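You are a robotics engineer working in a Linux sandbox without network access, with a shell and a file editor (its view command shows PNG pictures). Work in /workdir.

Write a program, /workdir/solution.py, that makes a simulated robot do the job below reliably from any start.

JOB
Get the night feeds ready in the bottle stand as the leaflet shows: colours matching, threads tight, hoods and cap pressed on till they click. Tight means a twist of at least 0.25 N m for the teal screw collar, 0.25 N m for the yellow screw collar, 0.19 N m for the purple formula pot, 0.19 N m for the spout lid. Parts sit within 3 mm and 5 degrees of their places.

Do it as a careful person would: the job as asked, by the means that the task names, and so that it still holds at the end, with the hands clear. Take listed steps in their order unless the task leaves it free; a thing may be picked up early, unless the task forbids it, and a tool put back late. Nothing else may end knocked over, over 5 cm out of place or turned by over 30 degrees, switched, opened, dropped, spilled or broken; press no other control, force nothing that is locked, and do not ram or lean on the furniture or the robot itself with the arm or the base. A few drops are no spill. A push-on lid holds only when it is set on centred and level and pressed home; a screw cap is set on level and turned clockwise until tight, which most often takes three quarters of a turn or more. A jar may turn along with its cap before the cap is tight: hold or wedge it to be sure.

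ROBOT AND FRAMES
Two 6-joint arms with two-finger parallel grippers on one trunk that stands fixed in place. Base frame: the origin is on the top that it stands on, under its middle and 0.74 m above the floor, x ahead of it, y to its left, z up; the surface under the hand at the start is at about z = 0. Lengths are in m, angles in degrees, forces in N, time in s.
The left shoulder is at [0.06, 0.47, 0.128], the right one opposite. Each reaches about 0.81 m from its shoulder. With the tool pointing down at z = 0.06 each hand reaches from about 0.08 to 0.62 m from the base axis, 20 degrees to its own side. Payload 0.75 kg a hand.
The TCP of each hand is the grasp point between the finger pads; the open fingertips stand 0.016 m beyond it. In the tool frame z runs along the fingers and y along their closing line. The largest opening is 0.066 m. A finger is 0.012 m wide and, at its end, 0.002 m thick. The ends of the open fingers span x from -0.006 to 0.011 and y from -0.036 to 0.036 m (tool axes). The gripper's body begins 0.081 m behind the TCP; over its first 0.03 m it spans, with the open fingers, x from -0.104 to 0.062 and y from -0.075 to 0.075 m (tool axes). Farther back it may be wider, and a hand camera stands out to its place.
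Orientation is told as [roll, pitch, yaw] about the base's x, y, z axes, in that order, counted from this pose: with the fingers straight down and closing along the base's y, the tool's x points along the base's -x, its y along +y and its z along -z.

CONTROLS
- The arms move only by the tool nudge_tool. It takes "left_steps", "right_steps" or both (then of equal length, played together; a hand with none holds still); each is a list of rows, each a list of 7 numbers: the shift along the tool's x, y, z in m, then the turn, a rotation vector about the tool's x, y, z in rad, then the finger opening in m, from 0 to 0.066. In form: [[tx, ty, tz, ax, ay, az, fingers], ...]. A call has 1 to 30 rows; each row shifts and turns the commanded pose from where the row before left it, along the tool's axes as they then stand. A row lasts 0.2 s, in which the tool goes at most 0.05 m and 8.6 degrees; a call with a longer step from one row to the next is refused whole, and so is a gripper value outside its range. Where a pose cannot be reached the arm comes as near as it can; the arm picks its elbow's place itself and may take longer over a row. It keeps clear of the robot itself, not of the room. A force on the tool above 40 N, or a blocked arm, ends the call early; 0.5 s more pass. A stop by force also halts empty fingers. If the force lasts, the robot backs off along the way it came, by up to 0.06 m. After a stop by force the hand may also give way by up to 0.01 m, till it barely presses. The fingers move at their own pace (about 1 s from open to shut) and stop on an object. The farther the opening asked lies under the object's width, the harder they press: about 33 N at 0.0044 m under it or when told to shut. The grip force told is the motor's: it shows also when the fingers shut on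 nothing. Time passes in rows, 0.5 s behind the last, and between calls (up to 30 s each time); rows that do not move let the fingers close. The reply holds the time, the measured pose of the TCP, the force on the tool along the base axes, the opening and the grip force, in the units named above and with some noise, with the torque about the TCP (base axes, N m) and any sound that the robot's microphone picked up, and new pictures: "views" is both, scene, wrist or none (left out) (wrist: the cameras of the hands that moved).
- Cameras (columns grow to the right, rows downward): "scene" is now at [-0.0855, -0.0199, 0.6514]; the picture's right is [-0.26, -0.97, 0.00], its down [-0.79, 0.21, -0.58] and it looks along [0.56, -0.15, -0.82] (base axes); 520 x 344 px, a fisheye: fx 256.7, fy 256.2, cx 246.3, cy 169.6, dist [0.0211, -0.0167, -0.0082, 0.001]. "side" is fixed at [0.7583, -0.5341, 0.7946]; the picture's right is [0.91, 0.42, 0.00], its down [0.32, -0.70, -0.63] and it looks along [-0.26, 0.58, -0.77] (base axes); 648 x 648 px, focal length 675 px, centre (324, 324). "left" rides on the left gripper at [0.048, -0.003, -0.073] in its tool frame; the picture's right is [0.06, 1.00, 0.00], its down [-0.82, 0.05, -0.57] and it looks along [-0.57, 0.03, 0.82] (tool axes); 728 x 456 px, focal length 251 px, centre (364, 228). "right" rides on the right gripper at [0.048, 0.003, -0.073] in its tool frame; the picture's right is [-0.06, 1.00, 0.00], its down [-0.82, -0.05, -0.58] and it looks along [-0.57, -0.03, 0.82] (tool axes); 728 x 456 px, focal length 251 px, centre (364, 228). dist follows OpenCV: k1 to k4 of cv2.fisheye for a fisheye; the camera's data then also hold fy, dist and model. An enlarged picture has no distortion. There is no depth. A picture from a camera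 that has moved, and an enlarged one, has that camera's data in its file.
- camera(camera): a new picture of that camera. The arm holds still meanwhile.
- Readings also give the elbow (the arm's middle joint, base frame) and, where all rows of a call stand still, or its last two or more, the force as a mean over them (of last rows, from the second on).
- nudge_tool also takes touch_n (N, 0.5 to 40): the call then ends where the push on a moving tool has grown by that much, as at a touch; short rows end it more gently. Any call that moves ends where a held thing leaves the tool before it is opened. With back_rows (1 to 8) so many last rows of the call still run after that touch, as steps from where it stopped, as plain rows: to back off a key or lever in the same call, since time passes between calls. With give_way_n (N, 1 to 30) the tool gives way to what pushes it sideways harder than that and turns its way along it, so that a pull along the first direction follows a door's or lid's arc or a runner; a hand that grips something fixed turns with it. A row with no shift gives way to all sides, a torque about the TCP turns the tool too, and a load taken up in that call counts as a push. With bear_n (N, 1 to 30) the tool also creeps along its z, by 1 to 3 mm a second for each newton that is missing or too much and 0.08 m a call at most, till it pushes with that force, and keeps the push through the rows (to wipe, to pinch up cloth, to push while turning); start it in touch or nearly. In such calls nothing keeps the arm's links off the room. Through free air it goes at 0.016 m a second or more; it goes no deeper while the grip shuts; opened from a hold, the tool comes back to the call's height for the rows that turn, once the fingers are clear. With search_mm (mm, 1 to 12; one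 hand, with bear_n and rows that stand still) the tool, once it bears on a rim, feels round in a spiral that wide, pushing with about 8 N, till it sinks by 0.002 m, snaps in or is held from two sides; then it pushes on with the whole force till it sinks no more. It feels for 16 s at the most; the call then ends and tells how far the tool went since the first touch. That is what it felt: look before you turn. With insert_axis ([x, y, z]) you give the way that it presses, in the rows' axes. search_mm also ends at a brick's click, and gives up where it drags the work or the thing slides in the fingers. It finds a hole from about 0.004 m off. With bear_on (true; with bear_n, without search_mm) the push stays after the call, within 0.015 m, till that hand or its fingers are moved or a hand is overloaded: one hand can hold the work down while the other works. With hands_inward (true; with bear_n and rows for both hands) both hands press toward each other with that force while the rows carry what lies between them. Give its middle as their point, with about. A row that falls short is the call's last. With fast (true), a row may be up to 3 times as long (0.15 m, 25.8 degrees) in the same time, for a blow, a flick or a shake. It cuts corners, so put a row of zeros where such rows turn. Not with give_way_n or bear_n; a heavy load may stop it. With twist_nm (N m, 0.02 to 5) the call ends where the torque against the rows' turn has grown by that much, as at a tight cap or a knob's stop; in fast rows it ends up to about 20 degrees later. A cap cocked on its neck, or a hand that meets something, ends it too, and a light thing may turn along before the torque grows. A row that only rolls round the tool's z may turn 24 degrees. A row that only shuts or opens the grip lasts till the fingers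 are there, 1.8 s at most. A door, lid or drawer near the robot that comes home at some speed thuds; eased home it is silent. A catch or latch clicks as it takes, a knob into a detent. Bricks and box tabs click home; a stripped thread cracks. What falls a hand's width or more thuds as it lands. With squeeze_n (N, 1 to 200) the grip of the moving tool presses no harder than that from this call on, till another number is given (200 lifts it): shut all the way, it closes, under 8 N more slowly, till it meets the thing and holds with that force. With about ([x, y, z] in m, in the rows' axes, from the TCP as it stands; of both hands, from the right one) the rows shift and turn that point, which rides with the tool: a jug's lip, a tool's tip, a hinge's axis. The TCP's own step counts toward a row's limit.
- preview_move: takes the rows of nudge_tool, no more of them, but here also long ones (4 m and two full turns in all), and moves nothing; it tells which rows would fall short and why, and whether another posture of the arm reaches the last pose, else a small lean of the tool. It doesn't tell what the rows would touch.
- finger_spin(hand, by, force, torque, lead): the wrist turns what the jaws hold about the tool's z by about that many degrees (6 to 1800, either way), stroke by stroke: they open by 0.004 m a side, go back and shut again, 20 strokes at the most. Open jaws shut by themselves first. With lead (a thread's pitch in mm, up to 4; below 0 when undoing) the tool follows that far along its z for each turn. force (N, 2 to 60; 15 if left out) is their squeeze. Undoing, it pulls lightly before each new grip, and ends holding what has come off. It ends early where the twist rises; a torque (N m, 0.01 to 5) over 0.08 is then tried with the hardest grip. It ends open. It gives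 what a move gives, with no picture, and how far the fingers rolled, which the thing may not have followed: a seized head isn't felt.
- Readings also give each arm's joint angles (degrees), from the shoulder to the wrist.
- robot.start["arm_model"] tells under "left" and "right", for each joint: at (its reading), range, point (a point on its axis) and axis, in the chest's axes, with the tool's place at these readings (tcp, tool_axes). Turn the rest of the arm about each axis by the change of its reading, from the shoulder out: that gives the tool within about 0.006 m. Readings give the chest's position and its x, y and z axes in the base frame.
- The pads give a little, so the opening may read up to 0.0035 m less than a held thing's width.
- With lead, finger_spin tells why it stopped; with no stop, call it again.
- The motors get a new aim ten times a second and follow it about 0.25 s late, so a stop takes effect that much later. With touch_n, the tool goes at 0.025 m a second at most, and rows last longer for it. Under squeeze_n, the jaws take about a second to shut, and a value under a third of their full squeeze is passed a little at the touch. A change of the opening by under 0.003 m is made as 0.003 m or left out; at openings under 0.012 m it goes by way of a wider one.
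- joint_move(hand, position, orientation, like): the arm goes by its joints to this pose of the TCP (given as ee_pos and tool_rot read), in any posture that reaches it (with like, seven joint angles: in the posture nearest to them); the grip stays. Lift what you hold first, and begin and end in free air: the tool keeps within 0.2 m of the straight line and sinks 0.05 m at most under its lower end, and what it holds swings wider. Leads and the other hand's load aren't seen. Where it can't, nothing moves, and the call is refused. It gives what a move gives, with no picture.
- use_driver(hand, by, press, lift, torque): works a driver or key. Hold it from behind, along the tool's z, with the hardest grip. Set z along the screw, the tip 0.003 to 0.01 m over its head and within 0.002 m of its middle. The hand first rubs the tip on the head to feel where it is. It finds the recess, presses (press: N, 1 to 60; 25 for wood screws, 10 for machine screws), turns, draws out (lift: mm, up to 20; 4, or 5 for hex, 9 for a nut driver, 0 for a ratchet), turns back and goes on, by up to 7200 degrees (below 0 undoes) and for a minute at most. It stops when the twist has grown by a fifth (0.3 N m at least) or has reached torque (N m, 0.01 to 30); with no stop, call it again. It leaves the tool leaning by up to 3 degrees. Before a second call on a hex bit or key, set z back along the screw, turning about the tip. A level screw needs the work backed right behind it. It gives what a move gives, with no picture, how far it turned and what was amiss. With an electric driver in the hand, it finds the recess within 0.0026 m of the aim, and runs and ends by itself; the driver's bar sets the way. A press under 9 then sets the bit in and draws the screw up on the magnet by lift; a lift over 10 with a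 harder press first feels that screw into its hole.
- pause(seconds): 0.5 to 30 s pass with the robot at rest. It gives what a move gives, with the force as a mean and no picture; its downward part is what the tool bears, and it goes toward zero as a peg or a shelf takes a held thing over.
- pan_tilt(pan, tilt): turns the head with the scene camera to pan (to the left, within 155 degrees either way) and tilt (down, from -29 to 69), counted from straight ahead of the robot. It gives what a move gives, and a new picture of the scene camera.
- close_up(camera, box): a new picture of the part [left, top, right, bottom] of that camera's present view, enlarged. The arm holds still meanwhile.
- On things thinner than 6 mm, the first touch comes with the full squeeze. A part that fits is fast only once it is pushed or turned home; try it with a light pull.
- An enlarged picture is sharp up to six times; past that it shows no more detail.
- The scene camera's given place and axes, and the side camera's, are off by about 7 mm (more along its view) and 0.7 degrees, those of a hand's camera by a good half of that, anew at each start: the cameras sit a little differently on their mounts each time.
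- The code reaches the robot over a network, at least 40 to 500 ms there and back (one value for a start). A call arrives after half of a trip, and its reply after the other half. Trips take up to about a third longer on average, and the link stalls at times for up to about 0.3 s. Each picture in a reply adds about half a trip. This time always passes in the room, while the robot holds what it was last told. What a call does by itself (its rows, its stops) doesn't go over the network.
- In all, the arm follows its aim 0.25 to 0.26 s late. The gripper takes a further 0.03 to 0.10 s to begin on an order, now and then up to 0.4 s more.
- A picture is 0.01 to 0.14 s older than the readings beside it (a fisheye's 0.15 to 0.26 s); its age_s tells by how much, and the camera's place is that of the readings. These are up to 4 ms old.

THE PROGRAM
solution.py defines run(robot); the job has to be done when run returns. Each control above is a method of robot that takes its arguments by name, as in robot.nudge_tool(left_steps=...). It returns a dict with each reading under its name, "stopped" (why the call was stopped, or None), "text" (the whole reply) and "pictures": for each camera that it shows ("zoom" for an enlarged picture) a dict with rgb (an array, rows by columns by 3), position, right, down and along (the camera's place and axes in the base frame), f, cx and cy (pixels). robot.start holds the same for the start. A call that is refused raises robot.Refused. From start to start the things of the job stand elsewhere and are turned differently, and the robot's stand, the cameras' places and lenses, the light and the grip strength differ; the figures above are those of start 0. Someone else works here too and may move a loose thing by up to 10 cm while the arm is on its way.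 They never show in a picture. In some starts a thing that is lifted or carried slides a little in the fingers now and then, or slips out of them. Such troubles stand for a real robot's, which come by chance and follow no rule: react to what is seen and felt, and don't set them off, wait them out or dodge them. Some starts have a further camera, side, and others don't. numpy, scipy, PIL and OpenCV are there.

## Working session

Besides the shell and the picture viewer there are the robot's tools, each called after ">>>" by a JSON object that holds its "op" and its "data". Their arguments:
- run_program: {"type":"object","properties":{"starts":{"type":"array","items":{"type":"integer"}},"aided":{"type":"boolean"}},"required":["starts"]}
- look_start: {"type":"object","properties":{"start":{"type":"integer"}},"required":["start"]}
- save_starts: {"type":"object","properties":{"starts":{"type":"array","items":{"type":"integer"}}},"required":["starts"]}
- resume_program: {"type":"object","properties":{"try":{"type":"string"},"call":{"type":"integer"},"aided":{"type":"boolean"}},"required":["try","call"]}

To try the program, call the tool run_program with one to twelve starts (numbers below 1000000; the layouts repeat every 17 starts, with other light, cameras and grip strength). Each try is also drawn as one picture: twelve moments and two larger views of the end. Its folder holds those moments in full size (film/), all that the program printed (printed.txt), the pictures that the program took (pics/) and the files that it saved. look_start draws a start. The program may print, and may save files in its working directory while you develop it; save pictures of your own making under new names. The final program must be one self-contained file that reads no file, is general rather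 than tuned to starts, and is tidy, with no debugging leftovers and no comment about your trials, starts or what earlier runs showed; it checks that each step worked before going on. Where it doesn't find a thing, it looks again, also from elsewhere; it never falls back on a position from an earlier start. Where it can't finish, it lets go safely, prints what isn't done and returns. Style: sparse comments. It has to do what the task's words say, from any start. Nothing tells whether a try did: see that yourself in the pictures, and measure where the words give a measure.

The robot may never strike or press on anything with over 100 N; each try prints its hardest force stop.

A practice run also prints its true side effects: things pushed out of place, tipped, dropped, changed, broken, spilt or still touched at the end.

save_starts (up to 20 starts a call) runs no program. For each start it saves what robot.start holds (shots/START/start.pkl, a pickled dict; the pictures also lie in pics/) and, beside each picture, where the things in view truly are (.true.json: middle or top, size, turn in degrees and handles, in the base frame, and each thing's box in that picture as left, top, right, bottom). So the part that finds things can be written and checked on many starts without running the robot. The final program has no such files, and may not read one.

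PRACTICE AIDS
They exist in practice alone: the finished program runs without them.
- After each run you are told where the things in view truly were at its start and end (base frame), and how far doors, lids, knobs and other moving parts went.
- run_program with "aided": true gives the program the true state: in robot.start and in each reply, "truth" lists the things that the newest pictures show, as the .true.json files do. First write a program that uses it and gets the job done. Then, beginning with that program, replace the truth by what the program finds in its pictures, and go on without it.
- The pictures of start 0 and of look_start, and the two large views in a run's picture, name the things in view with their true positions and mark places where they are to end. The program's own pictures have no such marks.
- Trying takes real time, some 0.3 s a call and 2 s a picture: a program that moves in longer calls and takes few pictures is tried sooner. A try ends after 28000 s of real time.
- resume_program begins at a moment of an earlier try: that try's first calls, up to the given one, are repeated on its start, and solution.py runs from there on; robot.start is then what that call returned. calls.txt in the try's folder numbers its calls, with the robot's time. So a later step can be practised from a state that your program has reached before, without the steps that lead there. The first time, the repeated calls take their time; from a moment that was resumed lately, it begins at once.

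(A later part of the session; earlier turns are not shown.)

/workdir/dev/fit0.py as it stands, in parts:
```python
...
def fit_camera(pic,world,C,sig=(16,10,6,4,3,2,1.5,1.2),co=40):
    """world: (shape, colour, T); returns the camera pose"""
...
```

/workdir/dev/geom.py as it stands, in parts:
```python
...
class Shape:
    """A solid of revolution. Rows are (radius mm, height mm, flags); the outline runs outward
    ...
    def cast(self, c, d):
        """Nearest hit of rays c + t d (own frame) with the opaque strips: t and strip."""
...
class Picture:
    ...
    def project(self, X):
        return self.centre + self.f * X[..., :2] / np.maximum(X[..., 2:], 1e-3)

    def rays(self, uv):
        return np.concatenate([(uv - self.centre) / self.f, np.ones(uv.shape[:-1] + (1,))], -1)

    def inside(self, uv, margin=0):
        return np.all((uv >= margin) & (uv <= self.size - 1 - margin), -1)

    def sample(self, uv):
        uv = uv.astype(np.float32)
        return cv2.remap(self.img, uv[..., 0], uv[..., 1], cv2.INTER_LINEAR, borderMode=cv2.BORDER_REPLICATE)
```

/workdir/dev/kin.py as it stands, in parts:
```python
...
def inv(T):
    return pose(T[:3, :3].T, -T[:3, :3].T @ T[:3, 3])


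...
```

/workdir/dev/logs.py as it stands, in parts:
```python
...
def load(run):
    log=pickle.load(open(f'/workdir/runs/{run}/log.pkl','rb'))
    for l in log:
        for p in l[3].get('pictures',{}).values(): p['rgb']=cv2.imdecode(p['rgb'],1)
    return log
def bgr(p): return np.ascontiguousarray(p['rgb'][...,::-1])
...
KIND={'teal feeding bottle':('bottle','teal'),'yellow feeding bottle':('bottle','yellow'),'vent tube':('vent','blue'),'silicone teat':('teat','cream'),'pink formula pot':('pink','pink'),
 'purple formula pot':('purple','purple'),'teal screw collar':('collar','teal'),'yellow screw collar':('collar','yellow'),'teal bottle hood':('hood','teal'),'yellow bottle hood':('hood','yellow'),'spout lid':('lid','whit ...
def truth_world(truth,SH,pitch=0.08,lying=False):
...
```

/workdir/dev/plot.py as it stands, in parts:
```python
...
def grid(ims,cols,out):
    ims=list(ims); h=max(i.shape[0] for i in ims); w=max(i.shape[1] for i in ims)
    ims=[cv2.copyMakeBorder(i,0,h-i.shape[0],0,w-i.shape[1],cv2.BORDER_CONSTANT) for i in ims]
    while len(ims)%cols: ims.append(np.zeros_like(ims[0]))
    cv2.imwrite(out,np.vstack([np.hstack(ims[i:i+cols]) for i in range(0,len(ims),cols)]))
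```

View /workdir/dev/m.png

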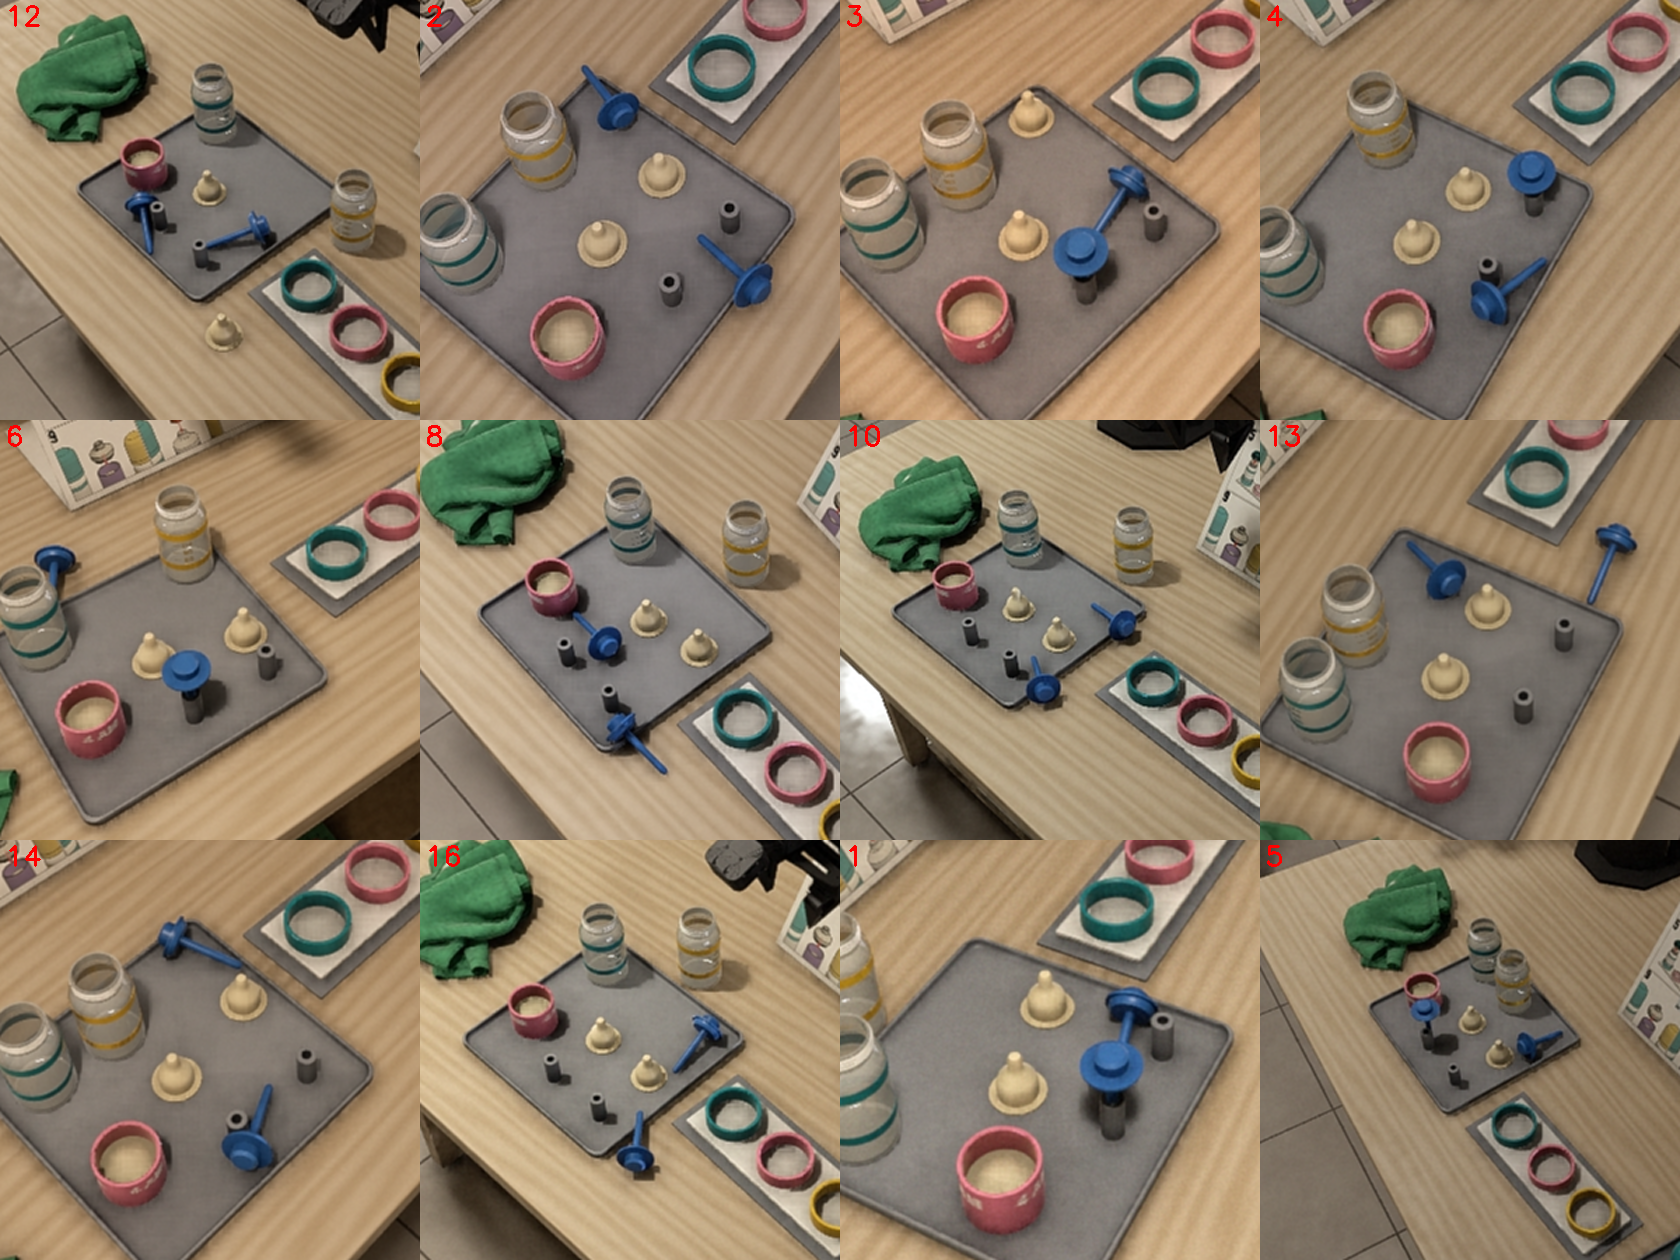

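```bash
cd /workdir/dev && cat > shapes0.py <<'EOF'
from geom import *
ROWS = {
 'ring': [(28,8.5),(31.9,8.5),(31.9,28),(28.9,28),(27.7,26.8,'e'),(27.7,8.4,'p'),(0,8.4)],
 'bottle': [(0,0,'c'),(24,0,'c'),(27,3,'c'),(27,23.1),(27,31.2,'c'),(27,64.3),(27,73.3,'c'),(27,76,'c'),(20,86,'c'),(20,100,'c'),(18,100)],
 'collar': [(22,0),(27.7,0),(27.7,11.4),(24.4,11.4),(24.4,19,'e'),(16.1,19,'e'),(16.1,17)],
 'hood': [(25,0),(28,0),(28,32.4),(25.4,45.1),(18.1,52.3),(13,53.5),(0,54)],
 'pink': [(0,0),(27,0),(27,42,'e'),(24.7,42,'e'),(24.7,20,'x'),(0,27)],
 'purple': [(0,0),(23,0),(23,8),(27,8),(27,50,'e'),(24.5,50,'e'),(24.5,29,'x'),(0,35)],
 'lid': [(0,0,'x'),(23,0,'x'),(23,8,'x'),(27,8.1),(27,18.2,'e'),(10.4,31),(10.4,38,'e'),(7.5,38,'e'),(7.5,28)],
 'cap': [(11,0),(14,0),(14,14.4),(12.6,16),(0,16)],
 'teat': [(12,0),(21,0),(21,2.6),(15.4,2.6),(15.4,12.3),(13.6,18.2),(7.4,23.7),(5.1,28.2),(5.1,30.5),(5.8,35.3),(3.5,40),(0,40)],
 'vent': [(0,0),(2,0),(3.8,4),(3.8,62),(14,62),(16.5,66),(16.5,68.5),(21,68.5),(21,71),(11.5,71),(11.5,79.4),(9.9,81),(0,81)],
}
EOF
cat > col.py <<'EOF'
from logs import *
from fit0 import *
from shapes0 import ROWS
import json,collections
SH={k:Shape(v) for k,v in ROWS.items()}
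S=collections.defaultdict(list)
def hsv(C): return cv2.cvtColor((C.reshape(-1,1,3)/255).astype(np.float32),cv2.COLOR_RGB2HSV).reshape(-1,3)
for s in range(17):
    st=pickle.load(open(f'/workdir/shots/{s}/start.pkl','rb')); p=Picture(st['pictures']['side'])
    tr=json.load(open(f'/workdir/shots/{s}/pics/000_side.true.json'))['things']; W=truth_world(tr,SH,0.085)
    C,sup,_=fit_camera(p,W,p.told,sig=(6,4,3,2,1.5),co=20)
    g=np.mgrid[.35:.66:.004,-.4:.45:.004].reshape(2,-1).T; uv=p.project((np.c_[g,np.zeros(len(g))]-C[:3,3])@C[:3,:3]); uv=uv[p.inside(uv)]
    px=p.sample(uv[:,None])[:,0]; px=px[px.max(1)>50]; sat=1-px.min(1)/px.max(1); w=np.median(px[sat<np.quantile(sat,.25)],0); wood=np.median(px[(sat>np.quantile(sat,.6))&(sat<np.quantile(sat,.8))],0)
    gain=w.mean()/w; print(s,round(sup,2),w.round(),gain.round(2),'wood',hsv(wood).round(2),hsv(wood*gain).round(2))
    for sh,col,T in W:
        A=inv(C)@T; c=p.project(A[:3,3]+A[:3,2]*sh.height/2); uv=np.round(c)+np.mgrid[-45:46,-45:46].reshape(2,-1).T
        t,seg=sh.cast(inv(A)[:3,3],p.rays(uv)@A[:3,:3]); m=(np.isfinite(t)&sh.own[seg]&p.inside(uv)).reshape(91,91).astype(np.uint8); m=cv2.erode(m,np.ones((3,3))).ravel()>0
        if m.sum()<20: continue
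        P=p.sample(uv[m][:,None])[:,0]; k=[k for k in SH if SH[k] is sh][0]
        S[col,k].append((np.median(hsv(P),0),np.median(hsv(P*gain),0),np.median(P.max(1))/w.mean(),np.quantile(hsv(P*gain)[:,1],[.1,.9])))
for k,v in sorted(S.items()):
    a=np.array([x[0] for x in v]); b=np.array([x[1] for x in v]); f=lambda a:np.quantile(a,[.05,.5,.95]).round(2).tolist()
    print(k,len(v),'raw h',f(a[:,0]),'s',f(a[:,1]),'| wb h',f(b[:,0]),'s',f(b[:,1]),'v/tray',f([x[2] for x in v]),np.median([x[3] for x in v],0).round(2))
EOF
python col.py
```

```text
0 0.61 [123. 120. 114.] [0.97 0.99 1.04] wood [[35.17  0.35  0.69]] [[35.45  0.3   0.67]]
1 0.62 [122. 116. 111.] [0.96 1.   1.05] wood [[33.48  0.37  0.7 ]] [[35.57  0.31  0.67]]
2 0.67 [104.  97.  97.] [0.96 1.02 1.03] wood [[29.33  0.36  0.61]] [[35.35  0.31  0.59]]
3 0.63 [121. 107.  98.] [0.9  1.01 1.11] wood [[29.34  0.44  0.71]] [[35.85  0.31  0.64]]
4 0.63 [104.  98.  95.] [0.95 1.01 1.05] wood [[31.93  0.37  0.62]] [[35.59  0.31  0.59]]
5 0.49 [95. 91. 87.] [0.96 1.   1.05] wood [[33.51  0.34  0.55]] [[35.76  0.28  0.53]]
6 0.62 [117. 109. 100.] [0.93 1.   1.08] wood [[32.34  0.41  0.67]] [[36.    0.31  0.62]]
7 0.55 [116. 112. 109.] [0.97 1.   1.03] wood [[33.65  0.33  0.66]] [[36.07  0.28  0.63]]
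8 0.58 [121. 117. 116.] [0.98 1.01 1.02] wood [[32.74  0.32  0.68]] [[35.57  0.29  0.67]]
9 0.65 [111. 105. 100.] [0.95 1.   1.05] wood [[32.69  0.39  0.65]] [[35.35  0.32  0.62]]
10 0.61 [111. 111. 109.] [0.99 0.99 1.01] wood [[36.14  0.32  0.63]] [[35.18  0.3   0.63]]
11 0.54 [97. 93. 88.] [0.96 1.   1.05] wood [[34.24  0.36  0.57]] [[35.67  0.3   0.54]]
12 0.58 [109. 104. 100.] [0.96 1.   1.05] wood [[32.77  0.36  0.62]] [[35.65  0.3   0.59]]
13 0.63 [103.  98.  93.] [0.95 1.   1.05] wood [[33.21  0.38  0.61]] [[35.81  0.31  0.58]]
14 0.65 [111. 103.  95.] [0.93 1.   1.08] wood [[31.95  0.41  0.66]] [[35.59  0.31  0.61]]
15 0.48 [106. 106. 102.] [0.99 0.99 1.03] wood [[37.54  0.31  0.62]] [[35.54  0.29  0.61]]
16 0.57 [128. 124. 117.] [0.96 0.99 1.05] wood [[34.98  0.35  0.71]] [[35.79  0.29  0.68]]
('blue', 'vent') 9 raw h [212.3, 212.96, 214.36] s [0.56, 0.62, 0.65] | wb h [213.89, 214.13, 215.7] s [0.58, 0.67, 0.69] v/tray [1.25, 1.28, 1.31] [0.58 0.74]
('cream', 'teat') 34 raw h [34.22, 38.67, 42.92] s [0.29, 0.34, 0.38] | wb h [41.31, 42.69, 43.65] s [0.26, 0.27, 0.3] v/tray [1.2, 1.58, 1.8] [0.23 0.34]
('orange', 'cap') 17 raw h [22.83, 23.78, 25.68] s [0.76, 0.83, 0.84] | wb h [24.06, 25.3, 25.74] s [0.75, 0.81, 0.83] v/tray [1.4, 1.72, 1.85] [0.74 0.9 ]
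('pink', 'pink') 17 raw h [12.51, 352.0, 356.23] s [0.45, 0.51, 0.55] | wb h [316.77, 350.94, 352.23] s [0.42, 0.5, 0.54] v/tray [0.69, 1.03, 1.28] [0.32 0.58]
('pink', 'ring') 17 raw h [5.0, 354.89, 357.55] s [0.46, 0.5, 0.53] | wb h [352.47, 353.72, 354.26] s [0.45, 0.46, 0.51] v/tray [0.8, 1.09, 1.24] [0.38 0.53]
('purple', 'purple') 17 raw h [274.59, 282.46, 293.55] s [0.39, 0.49, 0.54] | wb h [270.81, 273.83, 277.18] s [0.41, 0.53, 0.56] v/tray [0.52, 0.56, 0.66] [0.27 0.6 ]
('teal', 'bottle') 16 raw h [56.97, 159.97, 176.88] s [0.16, 0.29, 0.63] | wb h [83.05, 168.07, 181.43] s [0.12, 0.28, 0.64] v/tray [0.46, 0.65, 0.79] [0.06 0.62]
('teal', 'collar') 17 raw h [175.75, 178.44, 182.13] s [0.61, 0.71, 0.74] | wb h [182.18, 182.63, 183.12] s [0.63, 0.74, 0.76] v/tray [0.56, 0.7, 1.06] [0.65 0.89]
('teal', 'hood') 17 raw h [174.54, 177.79, 180.84] s [0.75, 0.77, 0.78] | wb h [180.4, 181.18, 182.28] s [0.76, 0.78, 0.79] v/tray [0.75, 0.85, 0.91] [0.6  0.83]
('teal', 'ring') 17 raw h [170.38, 173.66, 178.7] s [0.55, 0.58, 0.66] | wb h [177.39, 178.18, 179.92] s [0.57, 0.62, 0.66] v/tray [0.39, 0.59, 0.7] [0.42 0.72]
('white', 'lid') 17 raw h [27.88, 36.48, 48.97] s [0.08, 0.13, 0.2] | wb h [44.93, 48.7, 51.36] s [0.04, 0.05, 0.06] v/tray [1.61, 1.78, 1.94] [0.03 0.11]
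('yellow', 'bottle') 16 raw h [33.62, 38.55, 40.98] s [0.44, 0.63, 0.71] | wb h [40.74, 42.04, 42.68] s [0.39, 0.57, 0.68] v/tray [0.93, 1.25, 1.35] [0.1  0.75]
('yellow', 'collar') 17 raw h [39.27, 42.1, 45.35] s [0.76, 0.81, 0.84] | wb h [42.8, 43.87, 45.96] s [0.74, 0.79, 0.81] v/tray [1.11, 1.35, 1.74] [0.7  0.93]
('yellow', 'hood') 17 raw h [41.04, 42.9, 45.07] s [0.83, 0.85, 0.87] | wb h [44.73, 45.19, 45.63] s [0.82, 0.84, 0.86] v/tray [1.32, 1.53, 1.58] [0.7 0.9]
('yellow', 'ring') 17 raw h [38.22, 40.03, 42.34] s [0.74, 0.82, 0.86] | wb h [41.86, 42.25, 42.62] s [0.73, 0.81, 0.85] v/tray [0.89, 1.09, 1.22] [0.65 0.87]
```

```bash
cd /workdir/dev && python -c "
from logs import *
from plot import grid
import json,glob
for s in range(17):
    tr=json.load(open(f'/workdir/shots/{s}/pics/000_side.true.json'))['things']+json.load(open(f'/workdir/shots/{s}/pics/000_scene.true.json'))['things']
    L=[t for t in tr if 'leaflet' in t['name']][:1]; print(s,[(t['centre'],t['size'],t['yaw']) for t in L], sorted(set(t['name'] for t in tr if t['name'] not in KIND)))
ims=[]
for run in ('004_start11','007_start15','008_start7','008_start9'):
    try: log=load(run)
    except Exception as e: print(run,e); continue
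    for l in log:
        for c,p in l[3].get('pictures',{}).items():
            if (c=='scene' and l[0]>0) or (c=='zoom' and l[2]['camera']=='scene'): print(run,l[0],l[1],l[2]); ims.append(bgr(p))
grid(ims[:8],4,'m.png')
"
```

```text
0 [([0.177, 0.04, 0.133], [0.42, 0.193, 0.265], 87.0)] ['bottle stand', 'night feed leaflet']
1 [([0.188, -0.007, 0.133], [0.42, 0.193, 0.265], 89.0)] ['bottle stand', 'night feed leaflet']
2 [([0.173, -0.006, 0.133], [0.42, 0.193, 0.265], 91.0)] ['bottle stand', 'night feed leaflet']
3 [([0.18, 0.047, 0.133], [0.42, 0.193, 0.265], 84.0)] ['bottle stand', 'night feed leaflet']
4 [([0.188, 0.053, 0.133], [0.42, 0.193, 0.265], 87.0)] ['bottle stand', 'night feed leaflet']
5 [([0.182, 0.044, 0.133], [0.42, 0.193, 0.265], 96.0)] ['bottle stand', 'night feed leaflet']
6 [([0.171, -0.027, 0.133], [0.42, 0.193, 0.265], 91.0)] ['bottle stand', 'night feed leaflet']
7 [([0.189, 0.006, 0.133], [0.42, 0.193, 0.265], 100.0)] ['bottle stand', 'night feed leaflet']
8 [] ['bottle stand', 'green toddler t-shirt']
9 [([0.189, 0.047, 0.133], [0.42, 0.193, 0.265], 96.0)] ['bottle stand', 'night feed leaflet']
10 [([0.179, 0.028, 0.133], [0.42, 0.193, 0.265], 89.0)] ['bottle stand', 'night feed leaflet']
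11 [] ['bottle stand', 'green toddler t-shirt']
12 [([0.174, 0.093, 0.133], [0.42, 0.193, 0.265], 85.0)] ['bottle stand', 'night feed leaflet']
13 [] ['bottle stand', 'silicone mat']
14 [([0.173, -0.039, 0.133], [0.42, 0.193, 0.265], 88.0)] ['bottle stand', 'night feed leaflet']
15 [([0.182, -0.045, 0.133], [0.42, 0.193, 0.265], 96.0)] ['bottle stand', 'night feed leaflet']
16 [([0.186, 0.076, 0.133], [0.42, 0.193, 0.265], 86.0)] ['bottle stand', 'night feed leaflet']
004_start11 [Errno 2] No such file or directory: '/workdir/runs/004_start11/log.pkl'
007_start15 5 pan_tilt {'pan': 0, 'tilt': 45}
007_start15 6 close_up {'camera': 'scene', 'box': [60, 90, 200, 230]}
007_start15 7 close_up {'camera': 'scene', 'box': [180, 90, 320, 230]}
007_start15 8 close_up {'camera': 'scene', 'box': [290, 90, 430, 230]}
```

View /workdir/dev/m.png

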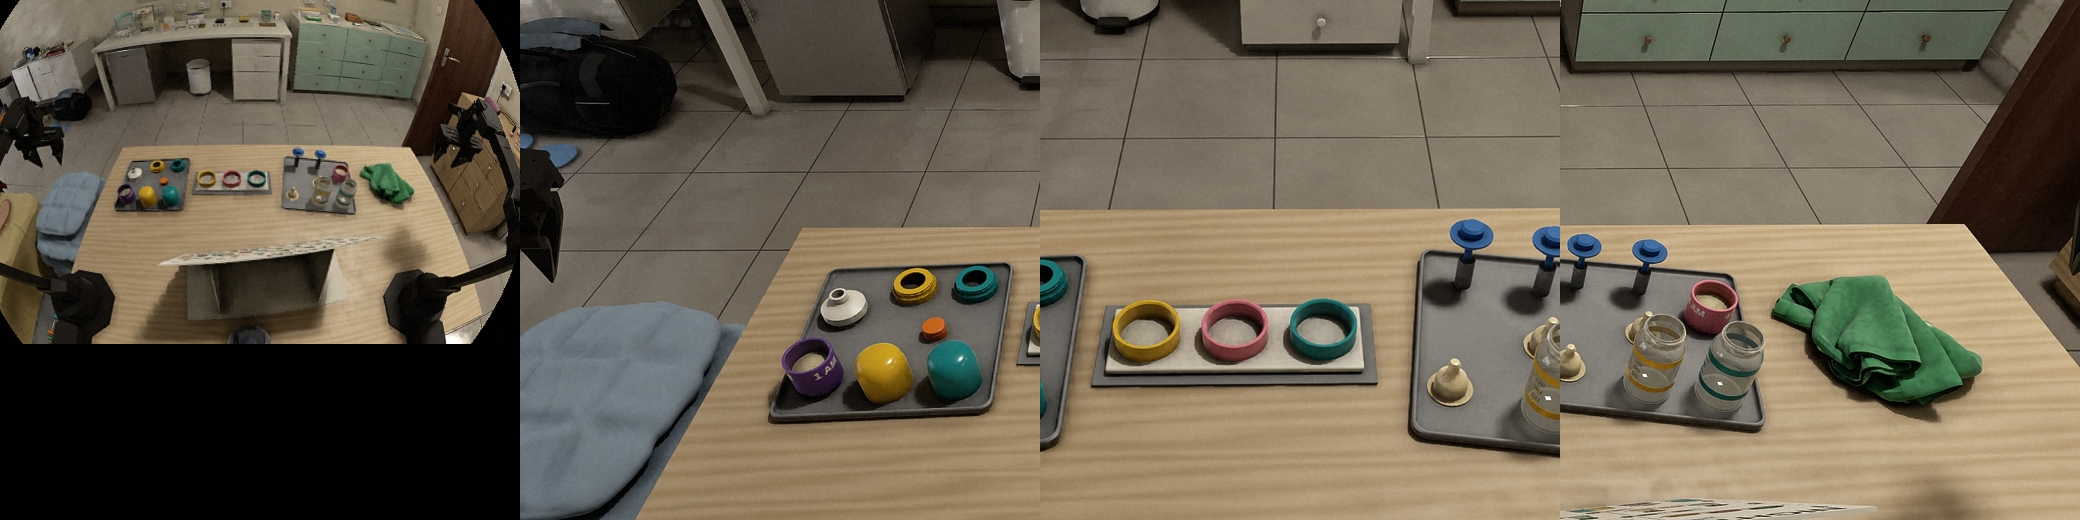

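```bash
mkdir -p /workdir/src && cd /workdir/src && cat > a_geometry.py <<'EOF'
"""Assembles the night feed set in the bottle stand, in the order of the leaflet."""
import math

import cv2
import numpy as np
from scipy.spatial.transform import Rotation

# ---------------------------------------------------------------- geometry

MM = 0.001
DEG = math.pi / 180
UP = np.array([0.0, 0.0, 1.0])
R_DOWN = np.diag([-1.0, 1.0, -1.0])


def norm(v):
    return np.linalg.norm(v, axis=-1)


def unit(v):
    return v / np.maximum(norm(v), 1e-12)[..., None]


def rot(v):
    v = np.array(v, float)
    return Rotation.from_rotvec(v.reshape(-1, 3)).as_matrix().reshape(v.shape + (3,))


def rot_about(axis, angle):
    angle = np.asarray(angle, float)
    i, j = (axis + 1) % 3, (axis + 2) % 3
    R = np.zeros(angle.shape + (3, 3))
    R[..., axis, axis] = 1
    R[..., i, i] = R[..., j, j] = np.cos(angle)
    R[..., j, i] = np.sin(angle)
    R[..., i, j] = -R[..., j, i]
    return R


def pose(R=np.eye(3), p=(0, 0, 0)):
    p = np.asarray(p, float)
    T = np.zeros(np.broadcast_shapes(R.shape[:-2], p.shape[:-1]) + (4, 4))
    T[..., :3, :3], T[..., :3, 3], T[..., 3, 3] = R, p, 1
    return T


def inv(T):
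    R = np.swapaxes(T[..., :3, :3], -1, -2)
    return pose(R, -(R @ T[..., :3, 3:])[..., 0])


def apply(T, points):
    return points @ np.swapaxes(T[..., :3, :3], -1, -2) + T[..., None, :3, 3]


def moved(T, shift):
    return pose(T[..., :3, :3], T[..., :3, 3] + shift)


def motion(x):
    """The pose for a shift and a rotation vector; offset() is its inverse."""
    return pose(rot(x[..., 3:]), x[..., :3])


def offset(T):
    turn = Rotation.from_matrix(T[..., :3, :3].reshape(-1, 3, 3)).as_rotvec()
    return np.concatenate([T[..., :3, 3], turn.reshape(T.shape[:-2] + (3,))], -1)


def align(a, b):
    """The least rotation that takes direction a to direction b."""
    v = np.cross(a, b)
    axis = unit(v) if norm(v) > 1e-9 else np.array([1.0, 0.0, 0.0])
    return rot(axis * math.atan2(norm(v), a @ b))


def tilt_of(T):
    return np.arccos(np.clip(T[..., 2, 2], -1, 1))


def lean(azimuth, tilt):
    """Tool axes with the fingers tilted from straight down toward the azimuth, camera below."""
    return rot_about(2, azimuth) @ rot_about(1, -np.asarray(tilt)) @ R_DOWN


# ---------------------------------------------------------------- kinematics

UPPER_ARM, FOREARM, HAND, ELBOW_BEND = 0.30585, 0.30, 0.1997, math.atan2(0.05955, 0.3)
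JOINT_LOW = DEG * np.array([-120, -90, 24, -115, 12, -168])
JOINT_HIGH = DEG * np.array([120, 66, 165, 115, 120, 168])
MIRROR = {"left": np.array([-1, 1, 1, -1, 1, -1]), "right": np.ones(6)}


def chain(q):
    """Elbow, wrist, the six joint axes and the tool pose, from the shoulder."""
    frames = [rot_about(2, q[..., 0])]
    for j, axis in enumerate((1, 1, 2, 1, 2), 1):
        frames.append(frames[-1] @ rot_about(axis, q[..., j]))
    elbow = frames[1] @ (UPPER_ARM * np.array([math.sin(ELBOW_BEND), 0, math.cos(ELBOW_BEND)]))
    wrist = elbow + FOREARM * frames[2][..., 2]
    axes = np.stack([F[..., axis] for F, axis in zip(frames, (2, 1, 1, 2, 1, 2))], -2)
    return elbow, wrist, axes, pose(frames[5], wrist + HAND * frames[5][..., 2])


def fk(q):
    return chain(q)[3]


def ik(T):
    """Joint angles with the elbow up; a pose out of reach gets a straight elbow."""
    x, y, z = np.moveaxis(T[..., :3, 3] - HAND * T[..., :3, 2], -1, 0)
    cosine = (x * x + y * y + z * z - UPPER_ARM ** 2 - FOREARM ** 2) / (2 * UPPER_ARM * FOREARM)
    fold = np.arccos(np.clip(cosine, -1, 1))
    q0 = np.arctan2(y, x)
    rise = np.arctan2(FOREARM * np.sin(fold), UPPER_ARM + FOREARM * np.cos(fold))
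    q1 = np.arctan2(np.hypot(x, y), z) - rise - ELBOW_BEND
    q2 = fold + ELBOW_BEND
    M = rot_about(1, -q1 - q2) @ rot_about(2, -q0) @ T[..., :3, :3]
    return np.stack([q0, q1, q2, np.arctan2(M[..., 1, 2], M[..., 0, 2]), tilt_of(M),
                     np.arctan2(M[..., 2, 1], -M[..., 2, 0])], -1)


def in_range(q):
    return np.all((q > JOINT_LOW) & (q < JOINT_HIGH), -1)


def jacobian(q):
    elbow, wrist, axes, T = chain(q)
    pivots = np.array([np.zeros(3), np.zeros(3), elbow, wrist, wrist, wrist])
    return np.vstack([np.cross(axes, T[:3, 3] - pivots).T, axes.T])


def droop(q):
    """How far gravity turns each soft joint past its aim."""
    elbow, wrist, _, T = chain(q)
    out = np.stack([np.cos(q[..., 0]), np.sin(q[..., 0]), 0 * q[..., 0]], -1)
    re, rw, rt = [(p * out).sum(-1) for p in (elbow, wrist, T[..., :3, 3])]
    return DEG * np.stack([0 * re, re + 1.25 * rw + 0.75 * rt, 1.45 * (rt - re),
                           0 * re, 0.08 + 1.2 * (rt - rw), 0 * re], -1)


EOF
cat > b_shapes.py <<'EOF'
# ---------------------------------------------------------------- the parts

class Shape:
    """A solid of revolution. Its rows (radius mm, height mm, flags) run outward along the foot,
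    up the outside and in over the top. 'e' marks a visible crease; 'c' makes the following
    strip clear, 'x' gives it another colour than the part's."""

    def __init__(self, rows):
        self.points = MM * np.array([row[:2] for row in rows], float)
        flags = [row[2] if len(row) > 2 else "" for row in rows]
        self.crease = np.array(["e" in f for f in flags])
        self.clear = np.array(["c" in f for f in flags[:-1]])
        self.own = np.array(["x" not in f for f in flags[:-1]]) & ~self.clear
        step = np.diff(self.points, axis=0)
        self.length = norm(step)
        self.normal = np.c_[step[:, 1], -step[:, 0]] / self.length[:, None]
        self.radius, self.height = self.points.max(0)
        self.middle = UP * self.height / 2
        self.bound = math.hypot(self.radius, self.height / 2)
        outer = self.normal[:, 0] > 1e-3
        low, high = self.points[:-1][outer], self.points[1:][outer]
        self.drums = np.c_[np.maximum(low[:, 0], high[:, 0]), low[:, 1], high[:, 1]]
        levels = np.r_[0.0, np.linspace(0, self.height, 2 + int(self.height / 0.02)),
                       self.drums[self.drums[:, 0].argmax(), 1]]
        radii = [self.radius_at(z) for z in levels]
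        radii[0] /= 2
        a = np.arange(10) * math.pi / 5
        self.skin = np.vstack([np.c_[r * np.cos(a), r * np.sin(a), z + 0 * a]
                               for r, z in zip(radii, levels)])

    def radius_at(self, z):
        r, low, high = self.drums.T
        return r[(low - MM <= z) & (z <= high + MM)].max(initial=0)

    def distance(self, points):
        """Signed distance of points (own frame) from the filled solid."""
        r, z = norm(points[:, :2])[:, None], points[:, 2:]
        radius, low, high = self.drums.T
        dr, dz = r - radius, np.maximum(low - z, z - high)
        outside = np.hypot(np.maximum(dr, 0), np.maximum(dz, 0))
        return (outside + np.minimum(np.maximum(dr, dz), 0)).min(1)

    def cast(self, eye, rays):
        """Depth and strip of the nearest opaque hit of each ray (own frame)."""
        p, (nr, nz) = self.points[:-1], self.normal.T
        k = nr * p[:, 0] + nz * (p[:, 1] - eye[2])
        dx, dy, dz = rays[:, 0:1], rays[:, 1:2], rays[:, 2:3]
        a = nr ** 2 * (dx * dx + dy * dy) - (nz * dz) ** 2
        b = nr ** 2 * (dx * eye[0] + dy * eye[1]) + k * nz * dz
        c = nr ** 2 * (eye[:2] @ eye[:2]) - k ** 2
        with np.errstate(all="ignore"):
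            root = np.where(np.abs(nr) < 1e-6, 0.0, np.sqrt(b * b - a * c))
            t = np.stack([(-b - root) / a, (-b + root) / a])
            r = np.hypot(eye[0] + t * dx, eye[1] + t * dy) - p[:, 0]
            z = eye[2] + t * dz - p[:, 1]
            along = z * nr - r * nz
            hit = (t > 0) & (along >= 0) & (along <= self.length) & (np.abs(r * nr + z * nz) < 1e-6)
        t = np.where(hit & ~self.clear, t, np.inf).min(0)
        return t.min(1), t.argmin(1)

    def edges(self, eye, step):
        """Points and tangents of the outline and the creases as seen from the eye (own frame)."""
        p, n = self.points, self.normal
        rho, phi = max(norm(eye[:2]), 1e-6), math.atan2(eye[1], eye[0])
        facing = n[:, 1] * (eye[2] - p[:-1, 1]) - n[:, 0] * p[:-1, 0]
        points, tangents = [], []
        for i, (r, z) in enumerate(p):
            before, after = max(i - 1, 0), min(i, len(n) - 1)
            if r < 1e-4 or not (self.own[before] or self.own[after]):
                continue
            count = max(12, int(2 * math.pi * r / step))
            a = (np.arange(count) + 0.5) * 2 * math.pi / count
            f0, f1 = [n[k, 0] * rho * np.cos(a) + facing[k] for k in (before, after)]
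            convex = n[before, 0] * n[after, 1] - n[before, 1] * n[after, 0] > -1e-9
            keep = (f0 * f1 < 0) & convex
            if self.crease[i] or self.own[before] != self.own[after]:
                keep |= (f0 > 0) & (f1 > 0)
            a = a[keep] + phi
            points.append(np.c_[r * np.cos(a), r * np.sin(a), z + 0 * a])
            tangents.append(np.c_[-np.sin(a), np.cos(a), 0 * a])
        for i in np.nonzero((n[:, 0] > 1e-3) & self.own)[0]:
            cosine, count = -facing[i] / (n[i, 0] * rho), int(self.length[i] / step + 0.6)
            if abs(cosine) >= 1 or count == 0:
                continue
            r, z = (p[i] + (np.arange(count)[:, None] + 0.5) / count * (p[i + 1] - p[i])).T
            for a in (phi + math.acos(cosine), phi - math.acos(cosine)):
                c, s = math.cos(a), math.sin(a)
                points.append(np.c_[r * c, r * s, z])
                tangents.append(np.tile([-n[i, 1] * c, -n[i, 1] * s, n[i, 0]], (count, 1)))
        return np.vstack(points), np.vstack(tangents)


SHAPES = {kind: Shape(rows) for kind, rows in {
    "ring": [(28, 0), (31.9, 0), (31.9, 19.6), (28.9, 19.6), (27.7, 18.4, "e"), (27.7, 0.1, "x"),
             (0, 0.1)],
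    "peg": [(0, 0), (8, 0), (8, 35, "e"), (4.5, 35, "x"), (4.5, 1, "x"), (0, 1)],
    "bottle": [(0, 0, "c"), (24, 0, "c"), (27, 3, "c"), (27, 23.1), (27, 31.2, "c"), (27, 64.3),
               (27, 73.3, "c"), (27, 76, "c"), (25, 81, "c"), (20, 86, "c"), (20, 100, "c"),
               (18, 100)],
    "vent": [(0, 0), (2, 0), (3.8, 4), (3.8, 62), (14, 62), (16.5, 66), (16.5, 68.5), (21, 68.5),
             (21, 71), (11.5, 71), (11.5, 79.4), (9.9, 81), (0, 81)],
    "teat": [(12, 0), (21, 0), (21, 2.6), (15.4, 2.6), (15.4, 12.3), (13.6, 18.2), (7.4, 23.7),
             (5.1, 28.2), (5.1, 30.5), (5.8, 35.3), (3.5, 40), (0, 40)],
    "collar": [(22, 0), (27.7, 0), (27.7, 11.4), (24.4, 11.4), (24.4, 19, "e"), (16.1, 19, "e"),
               (16.1, 17)],
    "hood": [(25, 0), (28, 0), (28, 32.4), (25.4, 45.1), (18.1, 52.3), (13, 53.5), (0, 54)],
    "base pot": [(0, 0), (27, 0), (27, 42, "e"), (24.7, 42, "e"), (24.7, 20, "x"), (0, 27)],
    "top pot": [(0, 0), (23, 0), (23, 8), (27, 8), (27, 50, "e"), (24.5, 50, "e"), (24.5, 29, "x"),
                (0, 35)],
    "lid": [(0, 0, "x"), (23, 0, "x"), (23, 8, "x"), (27, 8.1), (27, 18.2, "e"), (18.7, 24.6),
            (10.4, 31), (10.4, 38, "e"), (7.5, 38, "e"), (7.5, 28)],
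    "cap": [(11, 0), (14, 0), (14, 14.4), (12.6, 16), (0, 16)],
}.items()}

# Windows of hue (middle, half width), saturation and brightness, with the trays at grey 110.
COLOURS = {
    "teal": (181, 20, 0.33, 2, 22, 999), "yellow": (43.5, 9, 0.55, 2, 40, 999),
    "pink": (351, 18, 0.30, 0.85, 30, 999), "purple": (274, 32, 0.25, 2, 20, 999),
    "orange": (24, 8, 0.66, 2, 50, 999), "blue": (214, 16, 0.40, 2, 25, 999),
    "cream": (46, 7, 0.16, 0.47, 70, 999), "white": (0, 999, -1, 0.17, 135, 999),
    "grey": (0, 999, -1, 0.25, -99, 135),
}


EOF
cd /workdir/dev && python -c "
from logs import *
from plot import grid
ims=[]
for run in ('008_start7','008_start9'):
    log=load(run)
    for l in log:
        for c,p in l[3].get('pictures',{}).items():
            if c=='zoom' and l[2]['camera']=='side': im=cv2.resize(bgr(p),(300,300),interpolation=cv2.INTER_AREA); cv2.putText(im,str(l[0]),(3,20),0,.7,(0,0,255),2); ims.append(im)
print(len(ims)); grid(ims[:24],6,'m.png')
"
```

```text
42
```

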